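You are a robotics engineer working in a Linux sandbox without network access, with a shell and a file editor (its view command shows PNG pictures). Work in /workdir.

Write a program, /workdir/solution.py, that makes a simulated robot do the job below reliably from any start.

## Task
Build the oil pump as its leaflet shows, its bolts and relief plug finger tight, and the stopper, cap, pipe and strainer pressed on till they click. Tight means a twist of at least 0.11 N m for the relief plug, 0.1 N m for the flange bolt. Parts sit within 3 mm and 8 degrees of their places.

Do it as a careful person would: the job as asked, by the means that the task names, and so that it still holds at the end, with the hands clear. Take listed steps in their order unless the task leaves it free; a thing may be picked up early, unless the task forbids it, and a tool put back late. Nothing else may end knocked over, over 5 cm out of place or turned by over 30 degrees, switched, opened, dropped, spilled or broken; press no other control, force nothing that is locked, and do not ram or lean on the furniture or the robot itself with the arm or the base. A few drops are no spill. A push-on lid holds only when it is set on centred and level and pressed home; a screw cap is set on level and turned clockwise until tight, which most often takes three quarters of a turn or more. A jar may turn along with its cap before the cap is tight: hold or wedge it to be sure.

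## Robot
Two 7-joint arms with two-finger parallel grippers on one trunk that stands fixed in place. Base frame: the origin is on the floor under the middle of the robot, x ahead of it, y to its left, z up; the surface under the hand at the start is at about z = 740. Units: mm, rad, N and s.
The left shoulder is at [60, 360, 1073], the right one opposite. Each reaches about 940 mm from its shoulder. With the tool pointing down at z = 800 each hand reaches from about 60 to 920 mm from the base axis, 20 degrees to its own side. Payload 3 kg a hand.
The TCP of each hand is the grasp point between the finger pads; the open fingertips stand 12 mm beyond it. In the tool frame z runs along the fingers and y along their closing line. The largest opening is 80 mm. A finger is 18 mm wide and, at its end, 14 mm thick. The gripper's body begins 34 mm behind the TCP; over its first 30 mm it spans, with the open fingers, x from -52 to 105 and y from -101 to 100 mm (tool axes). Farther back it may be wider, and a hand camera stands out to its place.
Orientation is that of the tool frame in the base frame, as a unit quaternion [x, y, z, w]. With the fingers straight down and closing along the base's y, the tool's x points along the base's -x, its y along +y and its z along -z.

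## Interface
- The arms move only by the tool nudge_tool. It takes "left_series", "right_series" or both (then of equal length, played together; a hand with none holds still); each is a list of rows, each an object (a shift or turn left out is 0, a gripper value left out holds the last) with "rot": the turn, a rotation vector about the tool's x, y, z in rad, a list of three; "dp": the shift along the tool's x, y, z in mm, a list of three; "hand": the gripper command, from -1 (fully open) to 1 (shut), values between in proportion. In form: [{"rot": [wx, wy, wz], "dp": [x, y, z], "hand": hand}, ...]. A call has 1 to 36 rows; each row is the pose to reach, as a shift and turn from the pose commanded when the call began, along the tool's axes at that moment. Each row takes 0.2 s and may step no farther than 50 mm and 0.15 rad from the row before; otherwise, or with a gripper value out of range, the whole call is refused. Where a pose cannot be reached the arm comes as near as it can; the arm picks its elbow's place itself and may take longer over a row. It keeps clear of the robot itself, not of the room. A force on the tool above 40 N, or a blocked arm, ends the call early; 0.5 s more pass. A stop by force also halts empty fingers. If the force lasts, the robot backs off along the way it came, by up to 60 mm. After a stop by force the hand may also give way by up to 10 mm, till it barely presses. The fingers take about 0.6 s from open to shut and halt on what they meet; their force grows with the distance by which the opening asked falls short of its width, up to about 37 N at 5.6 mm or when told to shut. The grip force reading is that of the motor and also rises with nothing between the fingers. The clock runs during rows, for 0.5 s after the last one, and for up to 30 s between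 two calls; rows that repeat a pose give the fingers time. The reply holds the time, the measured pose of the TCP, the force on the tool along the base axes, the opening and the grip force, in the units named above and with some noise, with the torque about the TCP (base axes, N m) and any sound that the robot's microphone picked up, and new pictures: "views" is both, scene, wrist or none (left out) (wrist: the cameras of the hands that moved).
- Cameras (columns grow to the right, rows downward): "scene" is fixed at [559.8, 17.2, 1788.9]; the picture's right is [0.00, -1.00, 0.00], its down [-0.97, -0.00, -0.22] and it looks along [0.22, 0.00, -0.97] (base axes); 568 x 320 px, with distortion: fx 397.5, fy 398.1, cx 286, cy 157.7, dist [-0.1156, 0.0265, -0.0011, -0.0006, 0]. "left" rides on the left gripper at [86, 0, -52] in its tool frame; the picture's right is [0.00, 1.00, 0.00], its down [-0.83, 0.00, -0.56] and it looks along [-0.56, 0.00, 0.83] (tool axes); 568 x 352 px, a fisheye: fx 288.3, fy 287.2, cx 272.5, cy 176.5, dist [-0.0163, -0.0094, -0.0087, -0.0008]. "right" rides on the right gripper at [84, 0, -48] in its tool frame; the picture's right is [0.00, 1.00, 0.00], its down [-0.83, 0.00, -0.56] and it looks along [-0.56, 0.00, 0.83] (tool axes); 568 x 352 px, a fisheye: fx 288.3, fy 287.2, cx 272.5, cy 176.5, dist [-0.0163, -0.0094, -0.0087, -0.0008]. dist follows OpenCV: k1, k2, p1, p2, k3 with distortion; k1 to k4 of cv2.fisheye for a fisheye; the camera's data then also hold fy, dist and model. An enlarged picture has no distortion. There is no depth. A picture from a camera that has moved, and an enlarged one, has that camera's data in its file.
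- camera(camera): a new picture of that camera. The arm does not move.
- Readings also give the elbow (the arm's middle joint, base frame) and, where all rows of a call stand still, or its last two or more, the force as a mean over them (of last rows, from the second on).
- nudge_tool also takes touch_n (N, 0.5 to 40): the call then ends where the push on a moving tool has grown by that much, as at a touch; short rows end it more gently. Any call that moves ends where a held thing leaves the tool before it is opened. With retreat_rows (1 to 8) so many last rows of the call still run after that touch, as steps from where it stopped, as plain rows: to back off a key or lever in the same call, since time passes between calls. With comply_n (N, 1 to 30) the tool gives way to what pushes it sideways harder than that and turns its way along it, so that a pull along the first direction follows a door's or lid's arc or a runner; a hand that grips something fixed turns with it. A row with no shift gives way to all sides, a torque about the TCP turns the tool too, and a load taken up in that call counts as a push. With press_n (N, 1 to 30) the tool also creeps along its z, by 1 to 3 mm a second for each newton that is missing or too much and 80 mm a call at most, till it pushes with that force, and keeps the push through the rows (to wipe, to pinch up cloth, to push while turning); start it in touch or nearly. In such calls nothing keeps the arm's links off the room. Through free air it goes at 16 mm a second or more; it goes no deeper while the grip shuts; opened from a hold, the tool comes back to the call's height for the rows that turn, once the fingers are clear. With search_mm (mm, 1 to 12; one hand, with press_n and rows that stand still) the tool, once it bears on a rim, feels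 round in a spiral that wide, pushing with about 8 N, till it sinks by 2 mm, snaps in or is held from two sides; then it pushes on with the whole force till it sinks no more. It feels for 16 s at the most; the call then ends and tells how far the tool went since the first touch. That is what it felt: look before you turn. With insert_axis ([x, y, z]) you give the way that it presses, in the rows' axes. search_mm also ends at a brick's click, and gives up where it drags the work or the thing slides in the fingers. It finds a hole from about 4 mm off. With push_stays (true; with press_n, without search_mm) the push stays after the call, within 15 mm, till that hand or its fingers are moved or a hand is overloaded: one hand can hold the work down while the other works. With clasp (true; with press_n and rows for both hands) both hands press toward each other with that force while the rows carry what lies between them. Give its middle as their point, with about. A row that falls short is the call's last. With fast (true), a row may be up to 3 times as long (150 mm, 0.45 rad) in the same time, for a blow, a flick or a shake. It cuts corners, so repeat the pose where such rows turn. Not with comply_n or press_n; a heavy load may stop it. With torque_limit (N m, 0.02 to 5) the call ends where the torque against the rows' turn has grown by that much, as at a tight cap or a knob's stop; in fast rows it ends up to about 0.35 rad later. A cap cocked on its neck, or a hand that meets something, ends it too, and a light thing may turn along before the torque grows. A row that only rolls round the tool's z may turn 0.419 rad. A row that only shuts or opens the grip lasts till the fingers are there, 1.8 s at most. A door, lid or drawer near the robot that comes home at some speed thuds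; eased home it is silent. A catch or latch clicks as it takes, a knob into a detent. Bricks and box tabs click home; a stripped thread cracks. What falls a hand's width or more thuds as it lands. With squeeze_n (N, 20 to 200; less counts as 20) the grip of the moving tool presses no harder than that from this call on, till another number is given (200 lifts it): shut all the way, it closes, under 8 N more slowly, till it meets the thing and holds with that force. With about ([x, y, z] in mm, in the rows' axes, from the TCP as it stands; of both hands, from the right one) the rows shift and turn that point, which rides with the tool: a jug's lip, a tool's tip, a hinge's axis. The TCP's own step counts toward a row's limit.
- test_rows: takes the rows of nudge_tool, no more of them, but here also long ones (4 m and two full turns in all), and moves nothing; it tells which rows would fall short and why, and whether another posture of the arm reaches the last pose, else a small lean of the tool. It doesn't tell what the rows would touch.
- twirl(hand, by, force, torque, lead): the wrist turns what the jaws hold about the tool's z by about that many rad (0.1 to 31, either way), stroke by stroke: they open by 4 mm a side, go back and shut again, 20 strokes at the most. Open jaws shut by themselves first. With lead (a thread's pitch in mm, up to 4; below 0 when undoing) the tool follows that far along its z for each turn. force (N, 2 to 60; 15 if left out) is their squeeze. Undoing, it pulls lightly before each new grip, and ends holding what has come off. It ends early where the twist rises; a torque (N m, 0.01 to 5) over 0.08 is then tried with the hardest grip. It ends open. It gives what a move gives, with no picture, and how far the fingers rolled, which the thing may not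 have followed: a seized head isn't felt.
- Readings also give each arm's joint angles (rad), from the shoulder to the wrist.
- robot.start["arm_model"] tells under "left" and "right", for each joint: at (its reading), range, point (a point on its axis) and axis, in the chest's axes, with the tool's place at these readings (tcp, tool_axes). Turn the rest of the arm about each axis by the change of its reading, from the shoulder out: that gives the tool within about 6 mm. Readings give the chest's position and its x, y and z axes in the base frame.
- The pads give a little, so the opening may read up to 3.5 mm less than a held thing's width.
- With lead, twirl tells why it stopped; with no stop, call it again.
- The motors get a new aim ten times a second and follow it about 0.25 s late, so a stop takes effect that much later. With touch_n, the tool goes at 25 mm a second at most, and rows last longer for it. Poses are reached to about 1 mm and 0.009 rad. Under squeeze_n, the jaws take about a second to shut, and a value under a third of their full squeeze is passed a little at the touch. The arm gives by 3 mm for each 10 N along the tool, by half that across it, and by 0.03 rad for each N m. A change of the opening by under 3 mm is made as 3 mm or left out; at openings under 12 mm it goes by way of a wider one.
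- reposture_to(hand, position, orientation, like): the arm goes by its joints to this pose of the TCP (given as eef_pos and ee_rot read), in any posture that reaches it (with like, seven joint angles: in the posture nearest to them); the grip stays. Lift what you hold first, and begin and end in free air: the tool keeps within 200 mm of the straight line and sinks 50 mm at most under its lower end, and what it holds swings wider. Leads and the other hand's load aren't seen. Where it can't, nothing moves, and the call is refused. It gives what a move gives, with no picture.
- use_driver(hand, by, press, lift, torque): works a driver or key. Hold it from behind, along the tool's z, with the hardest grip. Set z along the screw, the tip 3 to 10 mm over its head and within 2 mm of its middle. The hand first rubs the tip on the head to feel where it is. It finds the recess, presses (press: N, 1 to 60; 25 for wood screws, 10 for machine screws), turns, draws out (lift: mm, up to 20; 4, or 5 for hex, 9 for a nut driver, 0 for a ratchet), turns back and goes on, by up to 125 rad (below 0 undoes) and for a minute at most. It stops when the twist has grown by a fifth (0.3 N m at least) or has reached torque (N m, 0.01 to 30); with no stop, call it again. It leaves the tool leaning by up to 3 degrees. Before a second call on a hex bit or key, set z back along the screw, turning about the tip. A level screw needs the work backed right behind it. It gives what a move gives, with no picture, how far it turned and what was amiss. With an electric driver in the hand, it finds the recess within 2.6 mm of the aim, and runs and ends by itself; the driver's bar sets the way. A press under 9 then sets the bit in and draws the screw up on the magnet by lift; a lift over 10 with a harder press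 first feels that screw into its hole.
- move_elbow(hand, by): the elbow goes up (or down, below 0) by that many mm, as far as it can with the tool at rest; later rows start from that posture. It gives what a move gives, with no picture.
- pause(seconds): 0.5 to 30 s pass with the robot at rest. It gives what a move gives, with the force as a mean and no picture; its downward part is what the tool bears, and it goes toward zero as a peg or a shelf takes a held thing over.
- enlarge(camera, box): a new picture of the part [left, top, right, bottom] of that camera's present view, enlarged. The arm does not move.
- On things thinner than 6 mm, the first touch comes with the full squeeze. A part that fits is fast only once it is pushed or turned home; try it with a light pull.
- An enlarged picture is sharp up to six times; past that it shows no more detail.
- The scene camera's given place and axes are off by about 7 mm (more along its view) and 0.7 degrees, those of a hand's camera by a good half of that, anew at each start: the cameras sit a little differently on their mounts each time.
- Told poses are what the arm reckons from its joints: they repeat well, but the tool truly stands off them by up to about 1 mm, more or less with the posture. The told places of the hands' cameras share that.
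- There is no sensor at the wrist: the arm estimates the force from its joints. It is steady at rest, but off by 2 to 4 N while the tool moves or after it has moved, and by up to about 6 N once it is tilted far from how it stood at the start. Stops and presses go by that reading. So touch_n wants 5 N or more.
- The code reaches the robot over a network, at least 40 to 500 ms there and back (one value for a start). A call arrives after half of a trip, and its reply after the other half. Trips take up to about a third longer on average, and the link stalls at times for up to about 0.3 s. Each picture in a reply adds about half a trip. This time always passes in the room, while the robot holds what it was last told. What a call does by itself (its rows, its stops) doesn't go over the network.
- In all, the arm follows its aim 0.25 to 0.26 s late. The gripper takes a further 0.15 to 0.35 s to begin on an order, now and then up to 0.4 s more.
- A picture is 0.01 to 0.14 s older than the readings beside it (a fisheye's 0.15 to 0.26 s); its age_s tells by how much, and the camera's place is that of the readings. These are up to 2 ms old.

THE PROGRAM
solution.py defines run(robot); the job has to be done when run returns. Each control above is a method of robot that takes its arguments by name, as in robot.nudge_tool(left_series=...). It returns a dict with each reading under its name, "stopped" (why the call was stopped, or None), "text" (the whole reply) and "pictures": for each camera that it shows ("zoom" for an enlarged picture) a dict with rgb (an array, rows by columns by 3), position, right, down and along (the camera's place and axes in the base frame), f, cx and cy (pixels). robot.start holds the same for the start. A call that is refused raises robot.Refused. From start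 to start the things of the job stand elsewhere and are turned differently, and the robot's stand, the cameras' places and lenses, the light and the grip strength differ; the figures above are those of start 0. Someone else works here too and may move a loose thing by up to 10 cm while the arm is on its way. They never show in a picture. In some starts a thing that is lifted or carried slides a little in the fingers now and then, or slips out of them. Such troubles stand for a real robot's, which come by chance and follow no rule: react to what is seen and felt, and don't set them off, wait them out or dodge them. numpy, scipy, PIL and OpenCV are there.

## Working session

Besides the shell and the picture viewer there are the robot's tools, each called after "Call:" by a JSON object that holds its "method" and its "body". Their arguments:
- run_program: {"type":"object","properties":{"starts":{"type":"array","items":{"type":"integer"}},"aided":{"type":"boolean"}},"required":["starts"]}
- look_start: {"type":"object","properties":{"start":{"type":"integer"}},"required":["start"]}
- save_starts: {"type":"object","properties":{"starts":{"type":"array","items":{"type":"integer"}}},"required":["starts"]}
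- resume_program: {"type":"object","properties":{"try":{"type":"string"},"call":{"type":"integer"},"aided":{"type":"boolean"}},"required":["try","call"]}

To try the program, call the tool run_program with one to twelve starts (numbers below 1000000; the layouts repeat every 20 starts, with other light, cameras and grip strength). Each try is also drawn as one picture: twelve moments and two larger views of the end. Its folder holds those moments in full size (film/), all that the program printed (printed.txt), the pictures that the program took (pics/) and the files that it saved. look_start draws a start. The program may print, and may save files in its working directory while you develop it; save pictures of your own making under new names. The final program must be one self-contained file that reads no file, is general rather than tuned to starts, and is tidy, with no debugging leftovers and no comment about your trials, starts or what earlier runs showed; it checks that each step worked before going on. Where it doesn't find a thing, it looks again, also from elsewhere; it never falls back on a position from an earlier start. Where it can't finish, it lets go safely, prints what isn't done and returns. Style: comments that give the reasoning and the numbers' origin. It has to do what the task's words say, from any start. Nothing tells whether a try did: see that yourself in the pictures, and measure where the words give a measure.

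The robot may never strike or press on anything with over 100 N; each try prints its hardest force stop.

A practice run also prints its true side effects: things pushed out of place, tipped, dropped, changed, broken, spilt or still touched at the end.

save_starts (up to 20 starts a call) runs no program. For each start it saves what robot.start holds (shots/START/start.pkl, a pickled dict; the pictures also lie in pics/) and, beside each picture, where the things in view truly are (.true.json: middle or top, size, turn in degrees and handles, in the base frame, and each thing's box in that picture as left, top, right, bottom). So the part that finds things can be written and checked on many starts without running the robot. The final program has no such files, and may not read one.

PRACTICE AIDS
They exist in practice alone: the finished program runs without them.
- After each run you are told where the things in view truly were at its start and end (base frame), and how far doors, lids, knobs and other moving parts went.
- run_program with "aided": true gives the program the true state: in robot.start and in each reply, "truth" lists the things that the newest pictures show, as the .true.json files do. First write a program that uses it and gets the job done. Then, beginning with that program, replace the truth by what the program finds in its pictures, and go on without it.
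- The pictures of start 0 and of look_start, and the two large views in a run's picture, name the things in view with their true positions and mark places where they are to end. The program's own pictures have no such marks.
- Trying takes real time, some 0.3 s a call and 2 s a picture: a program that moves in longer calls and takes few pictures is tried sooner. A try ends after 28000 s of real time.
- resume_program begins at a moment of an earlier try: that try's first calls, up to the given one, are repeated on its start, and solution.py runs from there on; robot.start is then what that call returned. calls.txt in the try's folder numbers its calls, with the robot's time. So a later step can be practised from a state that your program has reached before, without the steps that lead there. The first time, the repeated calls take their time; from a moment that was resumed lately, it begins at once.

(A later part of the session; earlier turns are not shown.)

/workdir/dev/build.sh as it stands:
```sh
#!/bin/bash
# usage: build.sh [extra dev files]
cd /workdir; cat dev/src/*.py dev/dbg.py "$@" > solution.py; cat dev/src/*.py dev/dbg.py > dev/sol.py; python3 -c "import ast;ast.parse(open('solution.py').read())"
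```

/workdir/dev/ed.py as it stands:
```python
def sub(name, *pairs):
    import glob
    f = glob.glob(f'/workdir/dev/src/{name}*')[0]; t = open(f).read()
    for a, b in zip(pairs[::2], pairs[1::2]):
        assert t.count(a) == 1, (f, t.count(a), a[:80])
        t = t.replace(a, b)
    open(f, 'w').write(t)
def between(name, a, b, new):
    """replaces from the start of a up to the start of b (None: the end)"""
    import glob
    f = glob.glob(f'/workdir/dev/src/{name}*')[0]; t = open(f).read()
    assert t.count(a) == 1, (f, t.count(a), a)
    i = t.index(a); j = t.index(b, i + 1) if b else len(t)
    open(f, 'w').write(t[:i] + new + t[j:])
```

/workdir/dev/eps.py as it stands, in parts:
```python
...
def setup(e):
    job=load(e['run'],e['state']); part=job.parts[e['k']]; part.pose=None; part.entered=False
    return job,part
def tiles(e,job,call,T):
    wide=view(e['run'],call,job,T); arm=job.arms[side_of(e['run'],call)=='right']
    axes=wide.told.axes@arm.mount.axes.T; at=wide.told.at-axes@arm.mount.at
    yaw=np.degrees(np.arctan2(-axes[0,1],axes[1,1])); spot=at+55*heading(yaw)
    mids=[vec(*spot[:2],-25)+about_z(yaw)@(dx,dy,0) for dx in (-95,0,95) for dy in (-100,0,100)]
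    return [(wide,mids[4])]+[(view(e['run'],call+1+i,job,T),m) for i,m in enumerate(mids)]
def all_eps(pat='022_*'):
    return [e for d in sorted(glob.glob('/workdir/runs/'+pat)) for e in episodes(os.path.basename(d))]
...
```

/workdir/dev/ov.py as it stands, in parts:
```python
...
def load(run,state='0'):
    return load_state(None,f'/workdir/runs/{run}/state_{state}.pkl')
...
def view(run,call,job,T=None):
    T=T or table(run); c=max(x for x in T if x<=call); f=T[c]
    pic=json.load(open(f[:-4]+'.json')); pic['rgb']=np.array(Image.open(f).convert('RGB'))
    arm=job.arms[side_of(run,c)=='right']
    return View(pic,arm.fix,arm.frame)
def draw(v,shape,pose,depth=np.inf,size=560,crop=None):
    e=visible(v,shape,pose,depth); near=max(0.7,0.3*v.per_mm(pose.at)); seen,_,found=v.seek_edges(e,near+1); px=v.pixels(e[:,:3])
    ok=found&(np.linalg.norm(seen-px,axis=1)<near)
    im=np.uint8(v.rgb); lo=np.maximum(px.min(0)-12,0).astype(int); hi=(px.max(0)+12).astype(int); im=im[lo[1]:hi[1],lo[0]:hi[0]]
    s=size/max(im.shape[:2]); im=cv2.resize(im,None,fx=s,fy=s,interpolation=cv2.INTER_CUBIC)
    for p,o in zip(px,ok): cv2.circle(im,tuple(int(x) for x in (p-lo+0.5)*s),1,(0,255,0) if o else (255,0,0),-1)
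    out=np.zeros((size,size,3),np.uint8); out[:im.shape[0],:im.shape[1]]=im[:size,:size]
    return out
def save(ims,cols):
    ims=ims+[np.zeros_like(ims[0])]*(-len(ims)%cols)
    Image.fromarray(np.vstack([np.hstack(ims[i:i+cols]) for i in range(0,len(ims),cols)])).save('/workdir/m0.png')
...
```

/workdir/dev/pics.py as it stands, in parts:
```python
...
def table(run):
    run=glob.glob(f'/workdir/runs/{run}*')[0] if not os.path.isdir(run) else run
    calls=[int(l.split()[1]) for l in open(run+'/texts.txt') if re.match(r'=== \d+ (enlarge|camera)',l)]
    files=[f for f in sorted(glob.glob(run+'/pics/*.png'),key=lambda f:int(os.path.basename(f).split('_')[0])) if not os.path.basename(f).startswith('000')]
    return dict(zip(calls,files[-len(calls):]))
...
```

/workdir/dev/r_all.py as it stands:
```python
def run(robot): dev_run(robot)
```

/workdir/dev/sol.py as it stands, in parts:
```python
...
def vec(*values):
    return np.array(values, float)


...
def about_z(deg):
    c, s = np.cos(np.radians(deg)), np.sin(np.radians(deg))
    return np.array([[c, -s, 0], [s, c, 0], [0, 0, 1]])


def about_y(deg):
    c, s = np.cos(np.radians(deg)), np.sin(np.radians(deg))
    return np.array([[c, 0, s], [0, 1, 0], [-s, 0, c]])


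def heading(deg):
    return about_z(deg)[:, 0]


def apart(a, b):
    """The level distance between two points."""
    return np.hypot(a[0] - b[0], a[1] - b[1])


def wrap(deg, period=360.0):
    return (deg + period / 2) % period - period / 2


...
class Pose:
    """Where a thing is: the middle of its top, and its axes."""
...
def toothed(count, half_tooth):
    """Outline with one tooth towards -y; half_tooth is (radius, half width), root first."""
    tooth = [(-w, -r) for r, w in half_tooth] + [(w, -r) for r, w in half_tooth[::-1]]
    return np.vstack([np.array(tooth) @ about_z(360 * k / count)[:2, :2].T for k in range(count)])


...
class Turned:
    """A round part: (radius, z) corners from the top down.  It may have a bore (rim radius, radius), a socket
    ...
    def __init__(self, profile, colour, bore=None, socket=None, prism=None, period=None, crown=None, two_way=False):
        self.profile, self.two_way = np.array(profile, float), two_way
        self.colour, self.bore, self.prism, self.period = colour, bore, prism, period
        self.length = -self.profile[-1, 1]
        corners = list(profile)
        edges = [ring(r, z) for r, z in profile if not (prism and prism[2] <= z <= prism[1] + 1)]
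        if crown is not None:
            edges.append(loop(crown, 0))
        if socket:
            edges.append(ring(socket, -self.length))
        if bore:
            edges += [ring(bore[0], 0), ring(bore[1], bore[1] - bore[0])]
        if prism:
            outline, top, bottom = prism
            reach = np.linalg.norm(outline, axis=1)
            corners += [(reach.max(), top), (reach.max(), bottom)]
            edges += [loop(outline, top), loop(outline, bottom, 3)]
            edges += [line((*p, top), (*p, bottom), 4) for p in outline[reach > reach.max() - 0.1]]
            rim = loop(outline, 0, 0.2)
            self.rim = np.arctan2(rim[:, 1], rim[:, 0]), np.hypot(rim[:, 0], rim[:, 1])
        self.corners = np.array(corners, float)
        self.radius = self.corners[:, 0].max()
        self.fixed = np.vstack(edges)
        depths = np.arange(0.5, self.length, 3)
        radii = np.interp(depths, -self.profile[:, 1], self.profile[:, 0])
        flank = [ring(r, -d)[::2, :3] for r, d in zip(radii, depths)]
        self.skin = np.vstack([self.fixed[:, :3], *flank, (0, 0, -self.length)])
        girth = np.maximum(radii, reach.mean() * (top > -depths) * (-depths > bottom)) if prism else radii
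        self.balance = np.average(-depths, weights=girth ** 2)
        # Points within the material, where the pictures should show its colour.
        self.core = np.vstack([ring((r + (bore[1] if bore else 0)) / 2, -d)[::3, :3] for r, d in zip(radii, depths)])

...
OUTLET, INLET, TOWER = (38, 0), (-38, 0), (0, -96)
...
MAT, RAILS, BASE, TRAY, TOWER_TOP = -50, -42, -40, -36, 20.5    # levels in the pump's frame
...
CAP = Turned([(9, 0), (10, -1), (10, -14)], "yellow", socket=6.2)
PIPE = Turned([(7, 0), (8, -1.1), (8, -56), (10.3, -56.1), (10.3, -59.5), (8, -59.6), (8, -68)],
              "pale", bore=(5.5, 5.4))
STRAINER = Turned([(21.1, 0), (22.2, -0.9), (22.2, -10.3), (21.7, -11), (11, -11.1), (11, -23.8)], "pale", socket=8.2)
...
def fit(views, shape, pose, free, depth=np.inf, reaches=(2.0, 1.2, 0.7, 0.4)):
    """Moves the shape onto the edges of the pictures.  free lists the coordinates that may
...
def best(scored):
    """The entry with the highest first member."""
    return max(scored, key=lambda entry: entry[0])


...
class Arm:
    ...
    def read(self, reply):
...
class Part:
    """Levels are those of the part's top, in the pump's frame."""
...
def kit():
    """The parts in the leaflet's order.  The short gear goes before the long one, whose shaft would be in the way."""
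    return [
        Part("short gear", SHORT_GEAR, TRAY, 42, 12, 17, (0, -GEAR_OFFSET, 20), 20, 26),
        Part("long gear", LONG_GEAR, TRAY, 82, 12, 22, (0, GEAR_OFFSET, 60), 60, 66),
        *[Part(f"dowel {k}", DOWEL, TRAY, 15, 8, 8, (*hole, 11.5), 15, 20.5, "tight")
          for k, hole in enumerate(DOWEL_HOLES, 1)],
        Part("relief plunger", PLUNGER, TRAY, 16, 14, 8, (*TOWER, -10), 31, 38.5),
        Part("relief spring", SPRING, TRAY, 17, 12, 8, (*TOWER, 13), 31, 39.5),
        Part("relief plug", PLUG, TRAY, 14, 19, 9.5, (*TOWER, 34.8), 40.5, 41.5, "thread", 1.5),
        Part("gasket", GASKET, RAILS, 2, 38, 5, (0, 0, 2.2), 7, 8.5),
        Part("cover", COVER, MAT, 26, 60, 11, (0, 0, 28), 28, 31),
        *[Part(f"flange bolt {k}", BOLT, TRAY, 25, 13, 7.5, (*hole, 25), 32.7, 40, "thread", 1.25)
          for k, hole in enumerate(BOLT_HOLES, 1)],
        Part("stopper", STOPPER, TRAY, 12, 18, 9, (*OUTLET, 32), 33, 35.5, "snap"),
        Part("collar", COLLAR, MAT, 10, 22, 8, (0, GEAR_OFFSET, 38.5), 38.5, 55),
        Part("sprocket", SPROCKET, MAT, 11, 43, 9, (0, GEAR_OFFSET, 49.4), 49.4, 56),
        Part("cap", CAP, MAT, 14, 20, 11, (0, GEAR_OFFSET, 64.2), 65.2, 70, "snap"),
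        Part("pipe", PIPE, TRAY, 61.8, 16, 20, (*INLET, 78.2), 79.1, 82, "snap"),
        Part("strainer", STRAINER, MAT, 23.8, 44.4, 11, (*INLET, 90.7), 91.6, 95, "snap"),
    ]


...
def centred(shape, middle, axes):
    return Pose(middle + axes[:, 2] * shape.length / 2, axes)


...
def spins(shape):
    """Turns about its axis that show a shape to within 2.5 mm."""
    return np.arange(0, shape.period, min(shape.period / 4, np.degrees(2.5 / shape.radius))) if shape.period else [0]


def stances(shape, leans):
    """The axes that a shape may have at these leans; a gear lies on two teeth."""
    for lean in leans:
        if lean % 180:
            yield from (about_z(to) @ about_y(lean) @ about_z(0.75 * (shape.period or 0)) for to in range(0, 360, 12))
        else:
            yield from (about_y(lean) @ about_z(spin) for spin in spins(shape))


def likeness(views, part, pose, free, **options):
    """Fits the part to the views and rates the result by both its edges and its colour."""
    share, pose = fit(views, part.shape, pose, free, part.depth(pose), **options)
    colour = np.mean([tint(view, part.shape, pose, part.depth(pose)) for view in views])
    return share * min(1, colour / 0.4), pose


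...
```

View /workdir/m0.png

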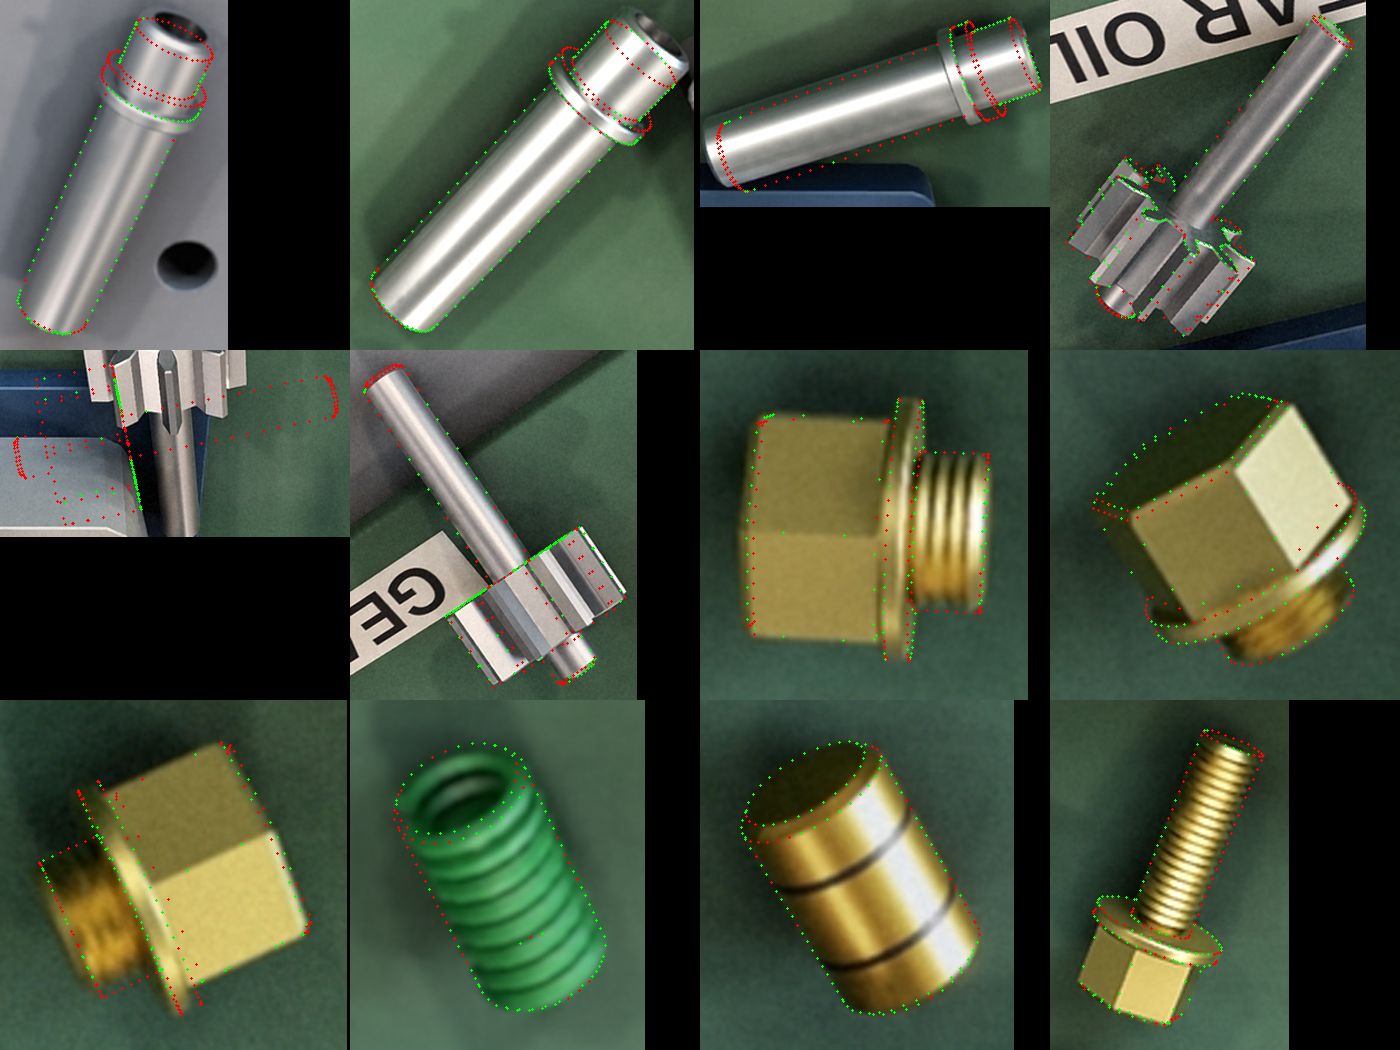

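```bash
cd /workdir; cat > dev/t18.py <<'EOF'
from eps import *
E=all_eps()
def mk(a=56,b=59.5,L=72,r=10.3,rs=8,ch=1.0,s=5.5):
    return Turned([(7,0),(8,-1.1),(8,-a),(r,-a-0.1),(r,-b),(rs,-b-0.1),(rs,-L+ch),(rs-ch,-L)],"pale",bore=(5.5,5.4),socket=s)
sets=[]
for i,tos in ((34,-111.6),(44,-64.1),(43,-154.9)):
    e=E[i]; job,part=setup(e); T=table(e['run']); tl=tiles(e,job,e['looks'][0],T)
    vs=[min(tl[1:],key=lambda t:apart(t[1],e['truth']))[0]]
    if i==43: vs=[view(e['run'],c,job,T) for c in e['close'][0][0]]
    sets.append((vs,e['truth'],tos))
def score(**k):
    sh=mk(**k); out=[]
    for vs,c,to in sets:
        out.append(best(fit(vs,sh,centred(sh,c+d*heading(to),about_z(to)@about_y(92.4)),(0,1,5) if len(vs)==1 else (0,1,2,5)) for d in (-1.5,0,1.5)))
    return np.mean([o[0] for o in out]),out,sh
P=dict(a=56,b=59.5,L=72,r=10.3,rs=8,ch=1.0,s=5.5)
for it in range(2):
    for k,steps in (('L',(-1,-.5,0,.5,1)),('a',(-1,-.5,0,.5,1,1.5,2)),('b',(-1,-.5,0,.5,1)),('r',(-.4,-.2,0,.2,.4)),('rs',(-.3,0,.3)),('ch',(-.4,0,.4)),('s',(-.4,0,.4,.8))):
        r=[(score(**dict(P,**{k:P[k]+d}))[0],P[k]+d) for d in steps]; P[k]=max(r)[1]; print(k,[(round(a,2),b) for a,b in r])
s,out,sh=score(**P); print(P,[round(o[0],2) for o in out])
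save([draw(v,sh,o[1],size=600) for (vs,_,_),o in zip(sets,out) for v in vs],2)
EOF
python3 dev/t18.py
```

```text
L [(np.float64(0.48), 71), (np.float64(0.49), 71.5), (np.float64(0.56), 72), (np.float64(0.54), 72.5), (np.float64(0.5), 73)]
a [(np.float64(0.6), 55), (np.float64(0.59), 55.5), (np.float64(0.56), 56), (np.float64(0.54), 56.5), (np.float64(0.57), 57), (np.float64(0.58), 57.5), (np.float64(0.6), 58)]
b [(np.float64(0.64), 58.5), (np.float64(0.63), 59.0), (np.float64(0.6), 59.5), (np.float64(0.61), 60.0), (np.float64(0.6), 60.5)]
r [(np.float64(0.64), 9.9), (np.float64(0.64), 10.100000000000001), (np.float64(0.64), 10.3), (np.float64(0.63), 10.5), (np.float64(0.61), 10.700000000000001)]
rs [(np.float64(0.55), 7.7), (np.float64(0.64), 8), (np.float64(0.59), 8.3)]
ch [(np.float64(0.59), 0.6), (np.float64(0.64), 1.0), (np.float64(0.59), 1.4)]
s [(np.float64(0.64), 5.1), (np.float64(0.64), 5.5), (np.float64(0.63), 5.9), (np.float64(0.62), 6.3)]
L [(np.float64(0.52), 71), (np.float64(0.58), 71.5), (np.float64(0.64), 72), (np.float64(0.6), 72.5), (np.float64(0.52), 73)]
a [(np.float64(0.56), 54), (np.float64(0.6), 54.5), (np.float64(0.64), 55), (np.float64(0.6), 55.5), (np.float64(0.57), 56), (np.float64(0.58), 56.5), (np.float64(0.59), 57)]
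b [(np.float64(0.67), 57.5), (np.float64(0.68), 58.0), (np.float64(0.64), 58.5), (np.float64(0.63), 59.0), (np.float64(0.62), 59.5)]
r [(np.float64(0.63), 9.5), (np.float64(0.65), 9.700000000000001), (np.float64(0.68), 9.9), (np.float64(0.7), 10.1), (np.float64(0.69), 10.3)]
rs [(np.float64(0.61), 7.7), (np.float64(0.7), 8), (np.float64(0.65), 8.3)]
ch [(np.float64(0.65), 0.6), (np.float64(0.7), 1.0), (np.float64(0.64), 1.4)]
s [(np.float64(0.69), 5.1), (np.float64(0.7), 5.5), (np.float64(0.69), 5.9), (np.float64(0.68), 6.3)]
{'a': 55, 'b': 58.0, 'L': 72, 'r': 10.1, 'rs': 8, 'ch': 1.0, 's': 5.5} [np.float64(0.64), np.float64(0.69), np.float64(0.77)]
```

View /workdir/m0.png

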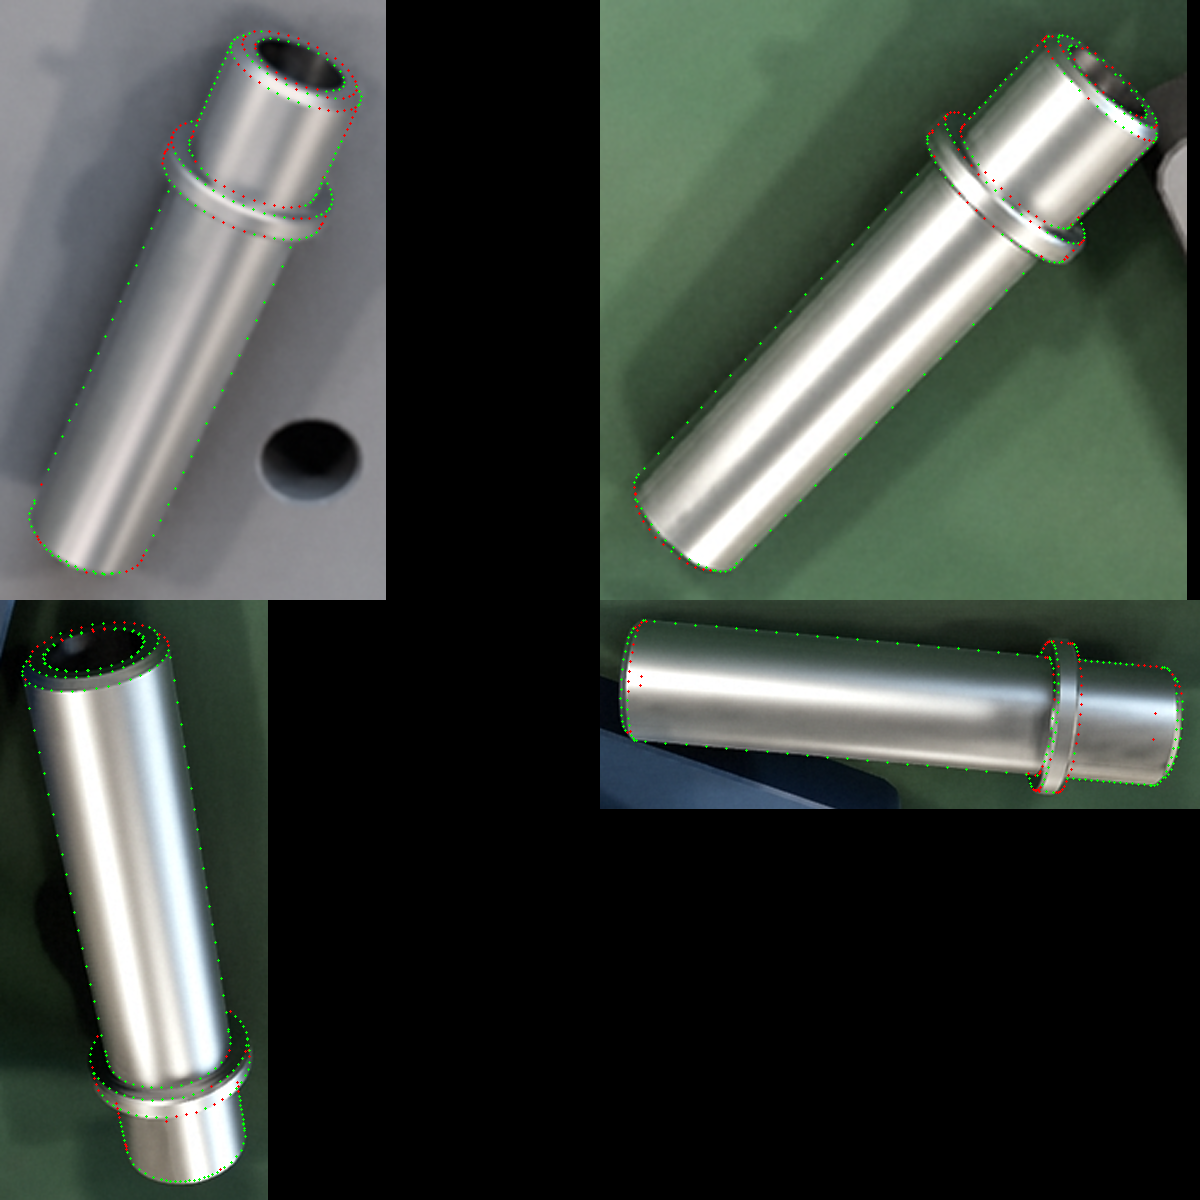

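```bash
cd /workdir; cat dev/ed.py; rm -rf dev/src_old; cp -r dev/src dev/src_old; cat > /tmp/e1.py <<'EOF'
import sys; sys.path.insert(0,'/workdir/dev')
from ed import *
sub('b', '''PIPE = Turned([(7, 0), (8, -1.1), (8, -56), (10.3, -56.1), (10.3, -59.5), (8, -59.6), (8, -68)],
              "pale", bore=(5.5, 5.4))''', '''PIPE = Turned([(7, 0), (8, -1.1), (8, -55), (10.1, -55.1), (10.1, -58), (8, -58.1), (8, -71), (7, -72)],
              "pale", bore=(5.5, 5.4), socket=5.5)''',
'''        corners = list(profile)
''', '''        corners, self.lying_spin = list(profile), 0
''',
'''            corners += [(reach.max(), top), (reach.max(), bottom)]
''', '''            # On its side it lies on a flat or on two teeth.
            side, self.lying_spin = min(((outline @ heading(-spin)[:2]).max(), spin) for spin in range(period))
            corners += [(side, top), (side, bottom)]
''',
'''        self.radius = self.corners[:, 0].max()
        self.fixed = np.vstack(edges)
''', '''        self.fixed = np.vstack(edges)
        self.radius = np.hypot(*self.fixed[:, :2].T).max()
''')
sub('f', '''Part("pipe", PIPE, TRAY, 61.8, 16, 20, (*INLET, 78.2), 79.1, 82, "snap"),
        Part("strainer", STRAINER, MAT, 23.8, 44.4, 11, (*INLET, 90.7), 91.6, 95, "snap"),''',
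'''Part("pipe", PIPE, TRAY, 61, 16, 20, (*INLET, 77.3), 78.3, 81.5, "snap"),
        Part("strainer", STRAINER, MAT, 23.8, 44.4, 11, (*INLET, 91.2), 92.1, 95.5, "snap"),''')
between('g', 'def stances(shape, leans):', 'def likeness(', '''def stances(shape, lean):
    """The axes that a shape may have at this lean, in steps that show its ends to within 1.2 mm."""
    if lean % 180 == 0:
        return [about_y(lean) @ about_z(spin) for spin in spins(shape)]
    step = min(12, np.degrees(2.4 / (shape.length / 2)))
    return [about_z(to) @ about_y(lean) @ about_z(shape.lying_spin) for to in np.arange(0, 360, step)]


''')
EOF
python3 /tmp/e1.py; grep -n "lying_spin" dev/src/*.py | head; grep -a "gauge strainer\|gauge pipe" runs/022_start6[48]/out.txt runs/021_start*/out.txt | cut -c1-130
```

```text
def sub(name, *pairs):
    import glob
    f = glob.glob(f'/workdir/dev/src/{name}*')[0]; t = open(f).read()
    for a, b in zip(pairs[::2], pairs[1::2]):
        assert t.count(a) == 1, (f, t.count(a), a[:80])
        t = t.replace(a, b)
    open(f, 'w').write(t)
def between(name, a, b, new):
    """replaces from the start of a up to the start of b (None: the end)"""
    import glob
    f = glob.glob(f'/workdir/dev/src/{name}*')[0]; t = open(f).read()
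    assert t.count(a) == 1, (f, t.count(a), a)
    i = t.index(a); j = t.index(b, i + 1) if b else len(t)
    open(f, 'w').write(t[:i] + new + t[j:])
dev/src/b_shapes.py:43:        corners, self.lying_spin = list(profile), 0
dev/src/b_shapes.py:55:            side, self.lying_spin = min(((outline @ heading(-spin)[:2]).max(), spin) for spin in range(period))
dev/src/g_bench.py:23:    return [about_z(to) @ about_y(lean) @ about_z(shape.lying_spin) for to in np.arange(0, 360, step)]
runs/022_start64/out.txt:[1018 3086s]   gauge pipe 0.83 0.96 78.67 0.0 0.0 
runs/022_start64/out.txt:[1034 3239s]   gauge pipe 0.94 0.94 77.31 0.0 0.0 
runs/022_start64/out.txt:[1055 3326s]   gauge strainer 0.64 0.61 93.09 0.0 0.0 
runs/022_start64/out.txt:[1075 3507s]   gauge strainer 0.66 0.63 91.77 0.0 0.0 
runs/022_start68/out.txt:[667 2326s]   gauge pipe 0.91 0.92 78.73 0.0 0.0 
runs/022_start68/out.txt:[684 2504s]   gauge pipe 0.93 0.95 78.13 0.0 0.0 
runs/022_start68/out.txt:[740 2698s]   gauge strainer 0.59 0.59 93.62 0.0 0.0 
runs/022_start68/out.txt:[759 2863s]   gauge strainer 0.51 0.49 92.88 0.0 0.0 
runs/021_start46/out.txt:[871 3425s]   gauge pipe 0.65 0.67 78.67 0.0 0.0 
runs/021_start46/out.txt:[887 3582s]   gauge pipe 0.62 0.63 77.67 0.0 0.0 
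runs/021_start46/out.txt:[912 3701s]   gauge strainer 0.5 0.53 91.75 0.0 0.0 
runs/021_start46/out.txt:[931 3864s]   gauge strainer 0.57 0.57 90.99 0.0 0.0 
runs/021_start48/out.txt:[695 3004s]   gauge pipe 0.45 0.5 78.51 0.0 0.0 
runs/021_start48/out.txt:[713 3116s]   gauge pipe 0.5 0.5 77.57 0.0 0.0 
runs/021_start48/out.txt:[736 3184s]   gauge strainer 0.54 0.54 91.82 0.0 0.0 
runs/021_start48/out.txt:[754 3267s]   gauge strainer 0.5 0.45 91.12 0.0 0.0 
runs/021_start49/out.txt:[730 3346s]   gauge pipe 0.47 0.56 78.88 0.0 0.0 
runs/021_start49/out.txt:[746 3537s]   gauge pipe 0.52 0.51 77.19 0.0 0.0 
runs/021_start49/out.txt:[768 3652s]   gauge strainer 0.5 0.5 91.01 0.0 0.0 
runs/021_start49/out.txt:[785 3849s]   gauge strainer 0.43 0.47 91.03 0.0 0.0 
runs/021_start50/out.txt:[682 3036s]   gauge pipe 0.47 0.46 78.39 0.0 0.0 
runs/021_start50/out.txt:[699 3142s]   gauge pipe 0.44 0.4 76.99 0.0 0.0 
runs/021_start50/out.txt:[723 3223s]   gauge strainer 0.49 0.48 91.39 0.0 0.0 
runs/021_start50/out.txt:[740 3354s]   gauge strainer 0.46 0.5 90.75 0.0 0.0 
runs/021_start51/out.txt:[698 2827s]   gauge pipe 0.45 0.49 78.17 0.0 0.0 
runs/021_start51/out.txt:[714 2933s]   gauge pipe 0.5 0.52 77.27 0.0 0.0 
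runs/021_start51/out.txt:[736 2999s]   gauge strainer 0.56 0.54 91.04 0.0 0.0 
runs/021_start51/out.txt:[755 3132s]   gauge strainer 0.39 0.44 90.67 0.0 0.0 
runs/021_start52/out.txt:[694 2852s]   gauge pipe 0.51 0.51 78.81 0.0 0.0 
runs/021_start52/out.txt:[711 2953s]   gauge pipe 0.5 0.51 77.59 0.0 0.0 
runs/021_start52/out.txt:[733 3014s]   gauge strainer 0.47 0.51 91.48 0.0 0.0 
runs/021_start52/out.txt:[751 3115s]   gauge strainer 0.48 0.46 90.88 0.0 0.0 
runs/021_start53/out.txt:[1377 5858s]   gauge pipe 0.11 0.12 79.48 0.0 0.0 
runs/021_start53/out.txt:[1380 5862s]   gauge pipe 0.09 0.1 79.5 0.0 0.0 
runs/021_start53/out.txt:[1383 5867s]   gauge pipe 0.12 0.1 79.85 0.0 0.0 
runs/021_start53/out.txt:[1420 5968s]   gauge pipe 0.17 0.19 82.61 0.0 0.0 
runs/021_start53/out.txt:[1423 5972s]   gauge pipe 0.13 0.17 81.45 0.0 0.0 
runs/021_start53/out.txt:[1426 5978s]   gauge pipe 0.15 0.14 81.37 0.0 0.0 
runs/021_start54/out.txt:[626 2036s]   gauge pipe 0.58 0.63 79.23 0.0 0.0 
runs/021_start54/out.txt:[643 2162s]   gauge pipe 0.56 0.58 77.63 0.0 0.0 
runs/021_start56/out.txt:[1742 6137s]   gauge pipe 0.11 0.11 76.12 0.0 0.0 
runs/021_start56/out.txt:[1745 6142s]   gauge pipe 0.06 0.06 82.43 0.0 0.0 
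runs/021_start56/out.txt:[1748 6146s]   gauge pipe 0.05 0.07 82.97 0.0 0.0 
runs/021_start56/out.txt:[1787 6265s]   gauge pipe 0.36 0.36 83.63 0.0 0.0 
runs/021_start56/out.txt:[1790 6271s]   gauge pipe 0.07 0.07 80.52 0.0 0.0 
runs/021_start56/out.txt:[1793 6275s]   gauge pipe 0.07 0.07 80.79 0.0 0.0 
runs/021_start56/out.txt:[1835 6413s]   gauge pipe 0.37 0.39 84.5 0.0 0.0 
runs/021_start56/out.txt:[1838 6419s]   gauge pipe 0.08 0.07 80.36 0.0 0.0 
runs/021_start56/out.txt:[1841 6423s]   gauge pipe 0.08 0.09 80.36 0.0 0.0 
runs/021_start56/out.txt:[1878 6532s]   gauge pipe 0.12 0.12 78.7 0.0 0.0 
runs/021_start56/out.txt:[1881 6536s]   gauge pipe 0.11 0.1 83.14 0.0 0.0 
runs/021_start56/out.txt:[1884 6541s]   gauge pipe 0.09 0.09 83.53 0.0 0.0 
runs/021_start56/out.txt:[1920 6623s]   gauge pipe 0.06 0.06 82.85 0.0 0.0 
runs/021_start56/out.txt:[1923 6626s]   gauge pipe 0.08 0.08 83.0 0.0 0.0 
runs/021_start56/out.txt:[1926 6629s]   gauge pipe 0.07 0.07 82.73 0.0 0.0 
runs/021_start56/out.txt:[1966 6713s]   gauge pipe 0.07 0.07 76.01 0.0 0.0 
runs/021_start56/out.txt:[1969 6716s]   gauge pipe 0.07 0.04 80.24 0.0 0.0 
runs/021_start56/out.txt:[1972 6719s]   gauge pipe 0.06 0.05 80.3 0.0 0.0 
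runs/021_start58/out.txt:[1064 2639s]   gauge pipe 0.22 0.22 84.3 0.0 0.0 
runs/021_start58/out.txt:[1067 2643s]   gauge pipe 0.18 0.17 80.06 0.0 0.0 
runs/021_start58/out.txt:[1070 2646s]   gauge pipe 0.19 0.19 80.46 0.0 0.0 
runs/021_start58/out.txt:[1108 2728s]   gauge pipe 0.24 0.27 84.45 0.0 0.0 
runs/021_start58/out.txt:[1111 2733s]   gauge pipe 0.13 0.14 83.14 0.0 0.0 
runs/021_start58/out.txt:[1114 2736s]   gauge pipe 0.16 0.15 82.5 0.0 0.0 
runs/021_start58/out.txt:[1149 2807s]   gauge pipe 0.12 0.12 81.54 0.0 0.0 
runs/021_start58/out.txt:[1152 2811s]   gauge pipe 0.13 0.14 80.49 0.0 0.0 
runs/021_start58/out.txt:[1155 2814s]   gauge pipe 0.13 0.13 81.01 0.0 0.0 
runs/021_start58/out.txt:[1233 2968s]   gauge strainer 0.12 0.11 94.18 0.0 0.0 
runs/021_start58/out.txt:[1236 2975s]   gauge strainer 0.17 0.17 93.89 0.0 0.0 
runs/021_start58/out.txt:[1239 2978s]   gauge strainer 0.16 0.16 94.08 0.0 0.0 
runs/021_start58/out.txt:[1279 3062s]   gauge strainer 0.11 0.11 94.46 0.0 0.0 
runs/021_start58/out.txt:[1282 3067s]   gauge strainer 0.08 0.09 92.12 0.0 0.0 
runs/021_start58/out.txt:[1285 3072s]   gauge strainer 0.08 0.1 92.78 0.0 0.0 
```

```bash
cd /workdir; dev/build.sh dev/r_all.py; cat > dev/t19.py <<'EOF'
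from eps import *
ims=[]
for run in ('022_start59','022_start62','022_start63'):
    job=load(run,'18'); T=table(run); L=open(f'/workdir/runs/{run}/out.txt').read().split('\n')
    i=max(k for k,l in enumerate(L) if 'strainer plan' in l)
    c=lambda l:int(re.match(r'\[(\d+)',l).group(1))
    gl=[c(l) for l in L[i:] if ' glance' in l]; ga=[c(l) for l in L[i:] if 'gauge strainer' in l]
    part=job.parts[18]; vs=[view(run,x,job,T) for x in gl]
    s,p=fit(vs,STRAINER,part.pose,(0,1,2),23.8); print(run,s,p.at); ims+=[draw(v,STRAINER,p,size=350) for v in vs]
    for x in ga:
        v=view(run,x,job,T); s,p=fit([v],STRAINER,Pose(vec(-38,0,91.5)),(0,1,2)); print('  ',s,p.at); ims.append(draw(v,STRAINER,p,size=350))
    job=load(run,'17'); part=job.parts[17]; i=max(k for k,l in enumerate(L) if 'pipe plan' in l)
    gl=[c(l) for l in L[i:] if ' glance' in l][:2]; vs=[view(run,x,job,T) for x in gl]
    print('  pipe',fit(vs,PIPE,part.pose,(0,1,2),61)[0],fit(vs,PIPE,part.pose,(0,1,2),61)[1].at)
    for x in [c(l) for l in L[i:] if 'gauge pipe' in l]:
        s,p=fit([view(run,x,job,T)],PIPE,Pose(vec(-38,0,78)),(2,),61); print('   ',s,p.at)
save(ims,4)
EOF
python3 dev/t19.py
```

```text
022_start59 0.7287671232876712 [ -90.6 -344.2  -26.1]
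   0.890625 [-37.2   0.2  91.8]
   0.9776536312849162 [-37.4  -0.6  90.4]
  pipe 0.9414758269720103 [ 55.9 344.9  25.4]
    0.9333333333333333 [-38.    0.   78.4]
    0.8260869565217391 [-38.    0.   76.8]
022_start62 0.9030470914127424 [ -90.  -345.2  -25.8]
   0.441340782122905 [-39.4  -0.3  92.6]
   0.9777777777777777 [-36.9  -0.3  90.7]
  pipe 0.9340787328208713 [ 55.4 344.7  25.4]
    0.9545454545454546 [-38.   0.  79.]
    0.9802955665024631 [-38.    0.   77.7]
022_start63 0.8649425287356322 [ -89.5 -345.   -25.6]
   0.9405405405405406 [-36.8   0.8  91.9]
   0.9395604395604396 [-36.8  -0.2  90.4]
  pipe 0.9270588235294117 [ 55.4 344.7  25.7]
    0.9448818897637796 [-38.    0.   78.7]
    0.8009708737864077 [-38.    0.   77.6]
```

View /workdir/m0.png

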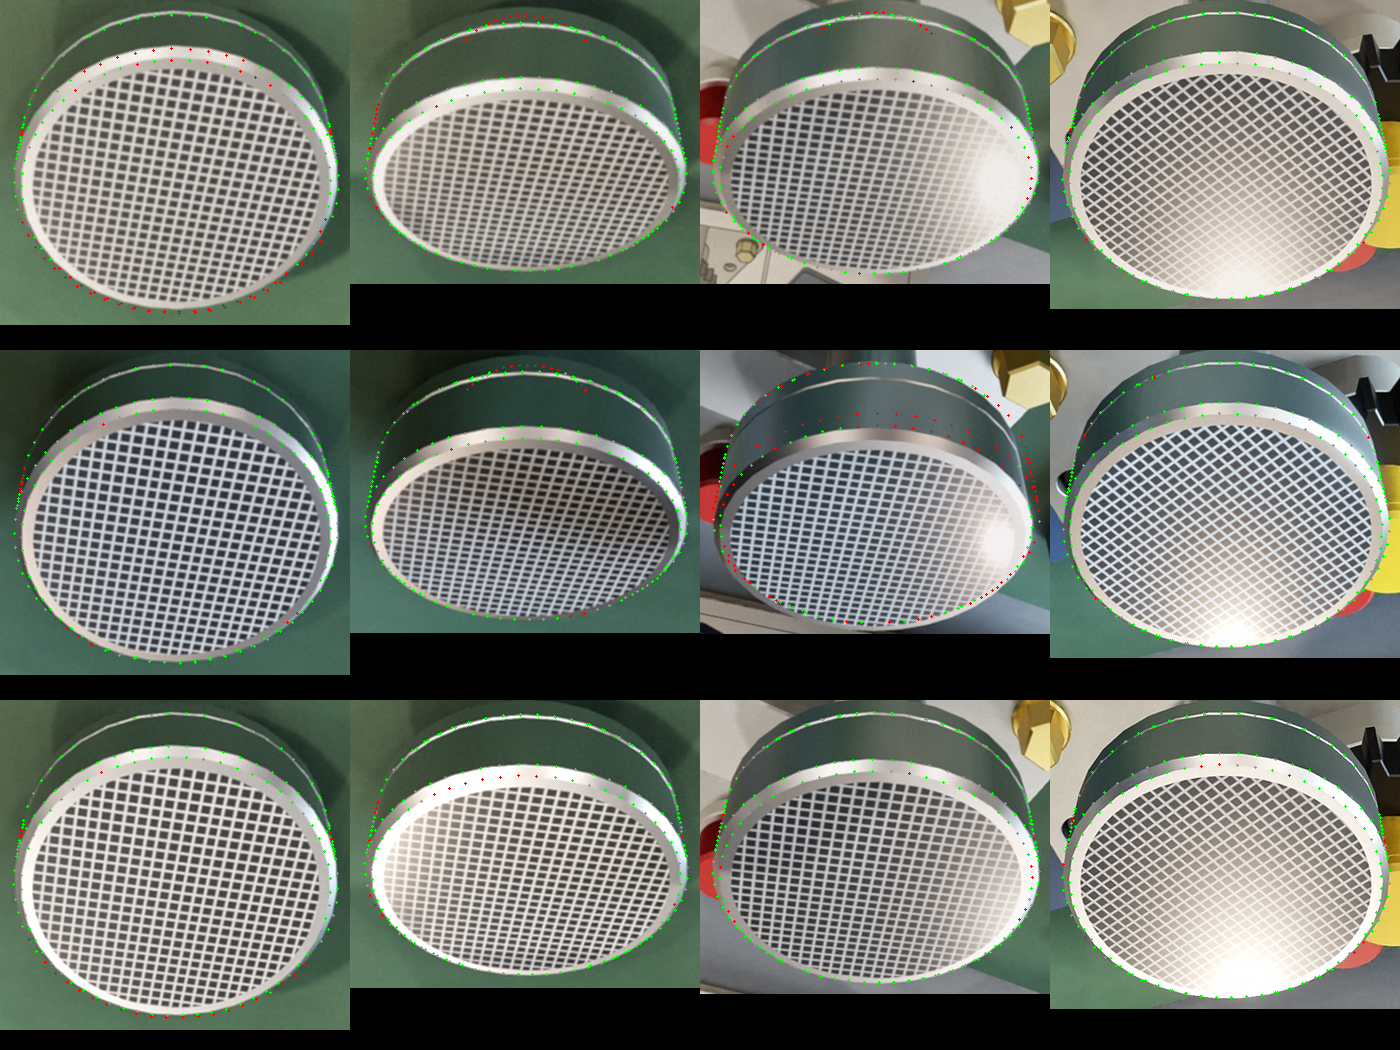

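```bash
cd /workdir; cat > dev/t20.py <<'EOF'
from eps import *
E=all_eps()
def mk(top=60,bot=82,L=92,tip=21.4,tw=0.8,mid=17.8,mw=2.3,root=12.6,rw=1.7,r=6):
    return Turned([(r-1,0),(r,-1),(r,-L+1),(r-1,-L)],"pale",prism=(toothed(9,[(root,rw),(mid,mw),(tip,tw)]),-top,-bot),period=40)
sets=[]
for i,to in ((15,123),(11,-172.4),(12,-176.8),(10,-82.6)):
    e=E[i]; job,part=setup(e); T=table(e['run'])
    vs=[view(e['run'],c,job,T) for c in e['close'][0][0]]; sh=mk()
    s,p=best(fit(vs,sh,centred(sh,e['truth'],about_z(to)@about_y(e['tilt'])@about_z(sp)),range(6)) for sp in range(0,40,5))
    print(i,s,p.lean,wrap(Pose(p.at,about_y(-p.lean)@about_z(-p.leans_to)@p.axes).yaw,40)); sets.append((vs,p))
def score(**k):
    sh=mk(**k); out=[fit(vs,sh,p,range(6),reaches=(1,.6,.4)) for vs,p in sets[:3]]
    return np.mean([o[0] for o in out]),out,sh
P=dict(top=60,bot=82,L=92,tip=21.4,tw=0.8,mid=17.8,mw=2.3,root=12.6,rw=1.7,r=6)
for k,st in (('L',.5),('top',.4),('bot',.4),('tip',.3),('tw',.2),('mid',.5),('mw',.2),('root',.4),('rw',.3),('r',.15)):
    r=[(score(**dict(P,**{k:P[k]+d*st}))[0],P[k]+d*st) for d in (-2,-1,0,1,2)]; P[k]=max(r)[1]; print(k,[(float(round(a,2)),round(b,2)) for a,b in r])
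s,out,sh=score(**P); print(P,[round(o[0],2) for o in out])
save([draw(v,sh,o[1],size=640) for (vs,_),o in zip(sets[:2],out) for v in vs],2)
EOF
python3 dev/t20.py
```

```text
15 0.5419222903885481 104.21788253787871 -10.539683463804352
11 0.5408163265306123 103.6721281362887 -10.763395338001715
12 0.5175983436853002 114.06701477818072 -10.46690123601816
10 0.46308724832214765 95.0651849552609 -10.05530866283685
L [(0.56, 91.0), (0.58, 91.5), (0.53, 92.0), (0.54, 92.5), (0.51, 93.0)]
top [(0.46, 59.2), (0.53, 59.6), (0.58, 60.0), (0.59, 60.4), (0.55, 60.8)]
bot [(0.58, 81.2), (0.59, 81.6), (0.59, 82.0), (0.55, 82.4), (0.55, 82.8)]
tip [(0.56, 20.8), (0.57, 21.1), (0.59, 21.4), (0.68, 21.7), (0.67, 22.0)]
tw [(0.61, 0.4), (0.64, 0.6), (0.68, 0.8), (0.69, 1.0), (0.66, 1.2)]
mid [(0.68, 16.8), (0.68, 17.3), (0.69, 17.8), (0.69, 18.3), (0.69, 18.8)]
mw [(0.68, 1.9), (0.69, 2.1), (0.69, 2.3), (0.7, 2.5), (0.7, 2.7)]
root [(0.66, 11.8), (0.69, 12.2), (0.7, 12.6), (0.7, 13.0), (0.69, 13.4)]
rw [(0.69, 1.1), (0.69, 1.4), (0.7, 1.7), (0.7, 2.0), (0.7, 2.3)]
r [(0.68, 5.7), (0.7, 5.85), (0.7, 6.0), (0.68, 6.15), (0.63, 6.3)]
{'top': 60.4, 'bot': 81.6, 'L': 91.5, 'tip': 21.7, 'tw': 1.0, 'mid': 17.8, 'mw': 2.5, 'root': 13.0, 'rw': 2.3, 'r': 5.85} [np.float64(0.69), np.float64(0.72), np.float64(0.7)]
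```

View /workdir/m0.png

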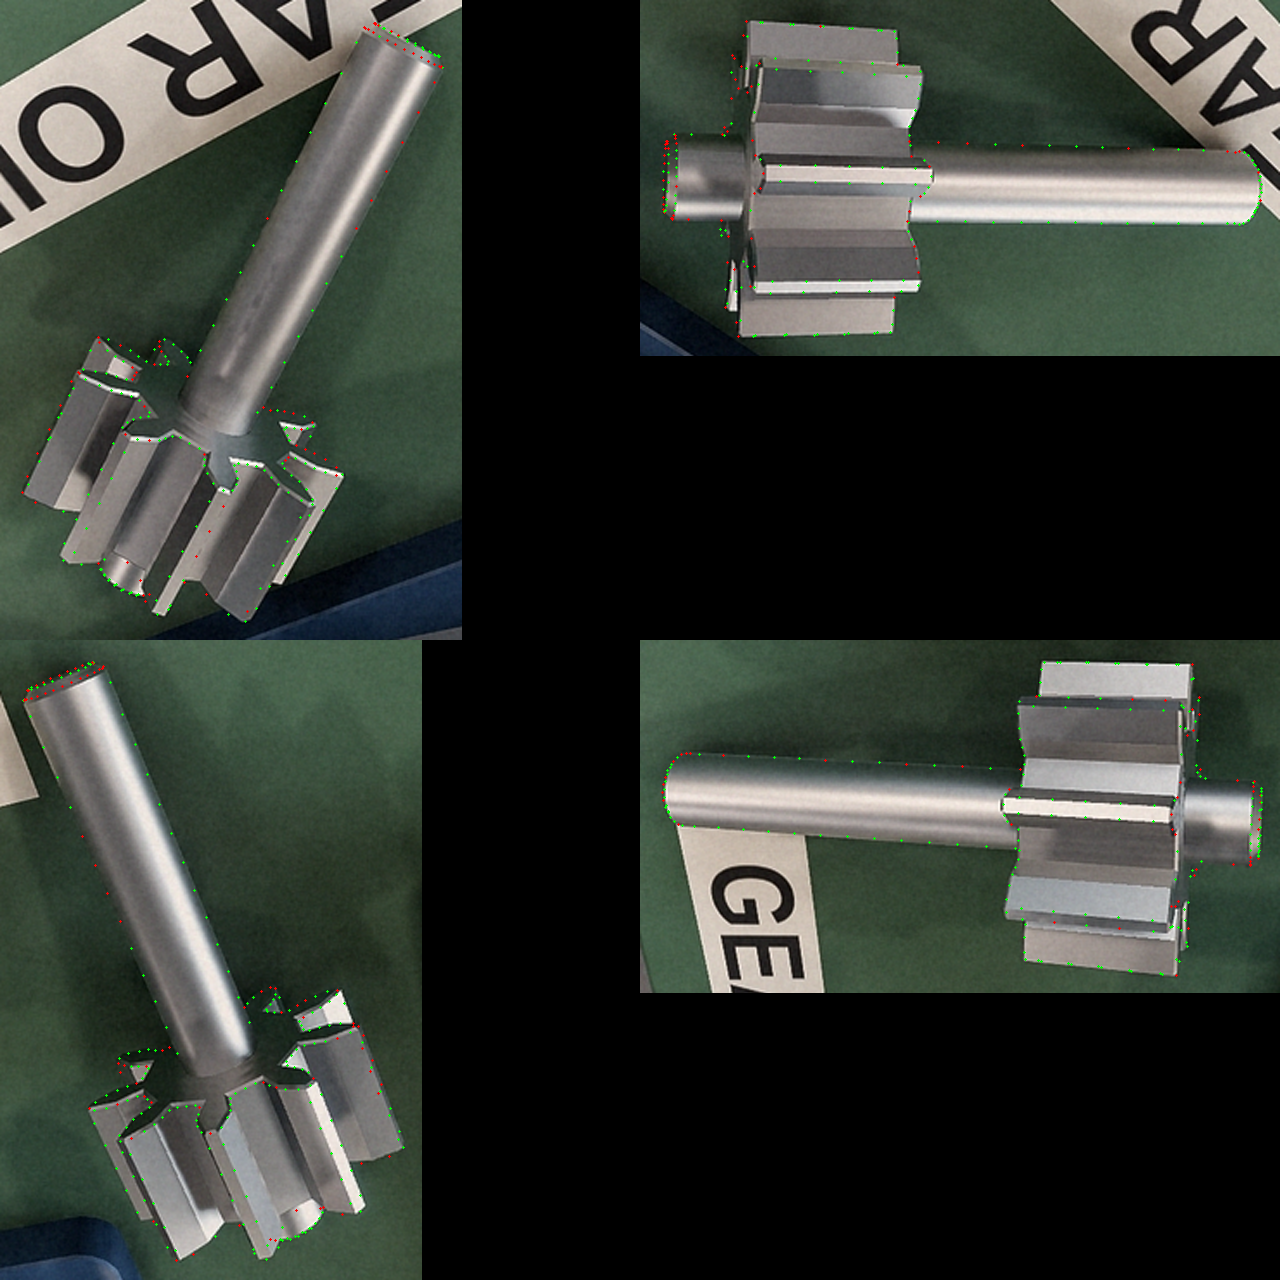

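```bash
cd /workdir; cat > dev/t21.py <<'EOF'
from eps import *
def mk(teeth,top,bot,L):
    return Turned([(5,0),(6,-1),(6,-L+1),(5,-L)],"pale",prism=(toothed(9,teeth),-top,-bot),period=40)
A=[(12.6, 1.7), (17.8, 2.3), (21.4, 0.8)]; B=[(12.8,1.9),(17.8,2.45),(21.8,0.95)]; C=[(12.6,1.7),(17.8,2.3),(21.7,0.9)]
for run in ('022_start57','022_start59','022_start62','022_start63'):
    job=load(run,'0'); T=table(run); L=open(f'/workdir/runs/{run}/out.txt').read().split('\n'); c=lambda l:int(re.match(r'\[(\d+)',l).group(1))
    for k,name,d in ((0,'short gear',40),(1,'long gear',0)):
        i=max(k for k,l in enumerate(L) if name+' plan' in l); part=job.parts[k]
        vs=[view(run,x,job,T) for x in [c(l) for l in L[i:] if ' glance' in l][:2]]
        g=view(run,[c(l) for l in L[i:] if 'gauge '+name in l][0],job,T); seat=load(run,'2').parts[k].pose
        print(run,name,[(round(float(fit(vs,sh,part.pose,(0,1,2,5),part.height)[0]),2),round(float(fit([g],sh,seat,(0,1,2,5),min(part.height,part.seat[2]))[0]),2)) for sh in (mk(A,60-d,82-d,92-d),mk(B,60.3-d,81.6-d,91.6-d),mk(C,60.2-d,81.6-d,91.6-d))])
EOF
python3 dev/t21.py
```

```text
022_start57 short gear [(0.83, 0.81), (0.85, 0.89), (0.83, 0.79)]
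022_start57 long gear [(0.77, 0.76), (0.88, 0.77), (0.83, 0.79)]
022_start59 short gear [(0.87, 0.88), (0.86, 0.89), (0.86, 0.86)]
022_start59 long gear [(0.83, 0.86), (0.89, 0.79), (0.88, 0.87)]
022_start62 short gear [(0.84, 0.85), (0.87, 0.89), (0.87, 0.84)]
022_start62 long gear [(0.88, 0.88), (0.87, 0.82), (0.87, 0.88)]
022_start63 short gear [(0.85, 0.89), (0.89, 0.91), (0.89, 0.89)]
022_start63 long gear [(0.89, 0.81), (0.88, 0.81), (0.89, 0.82)]
```

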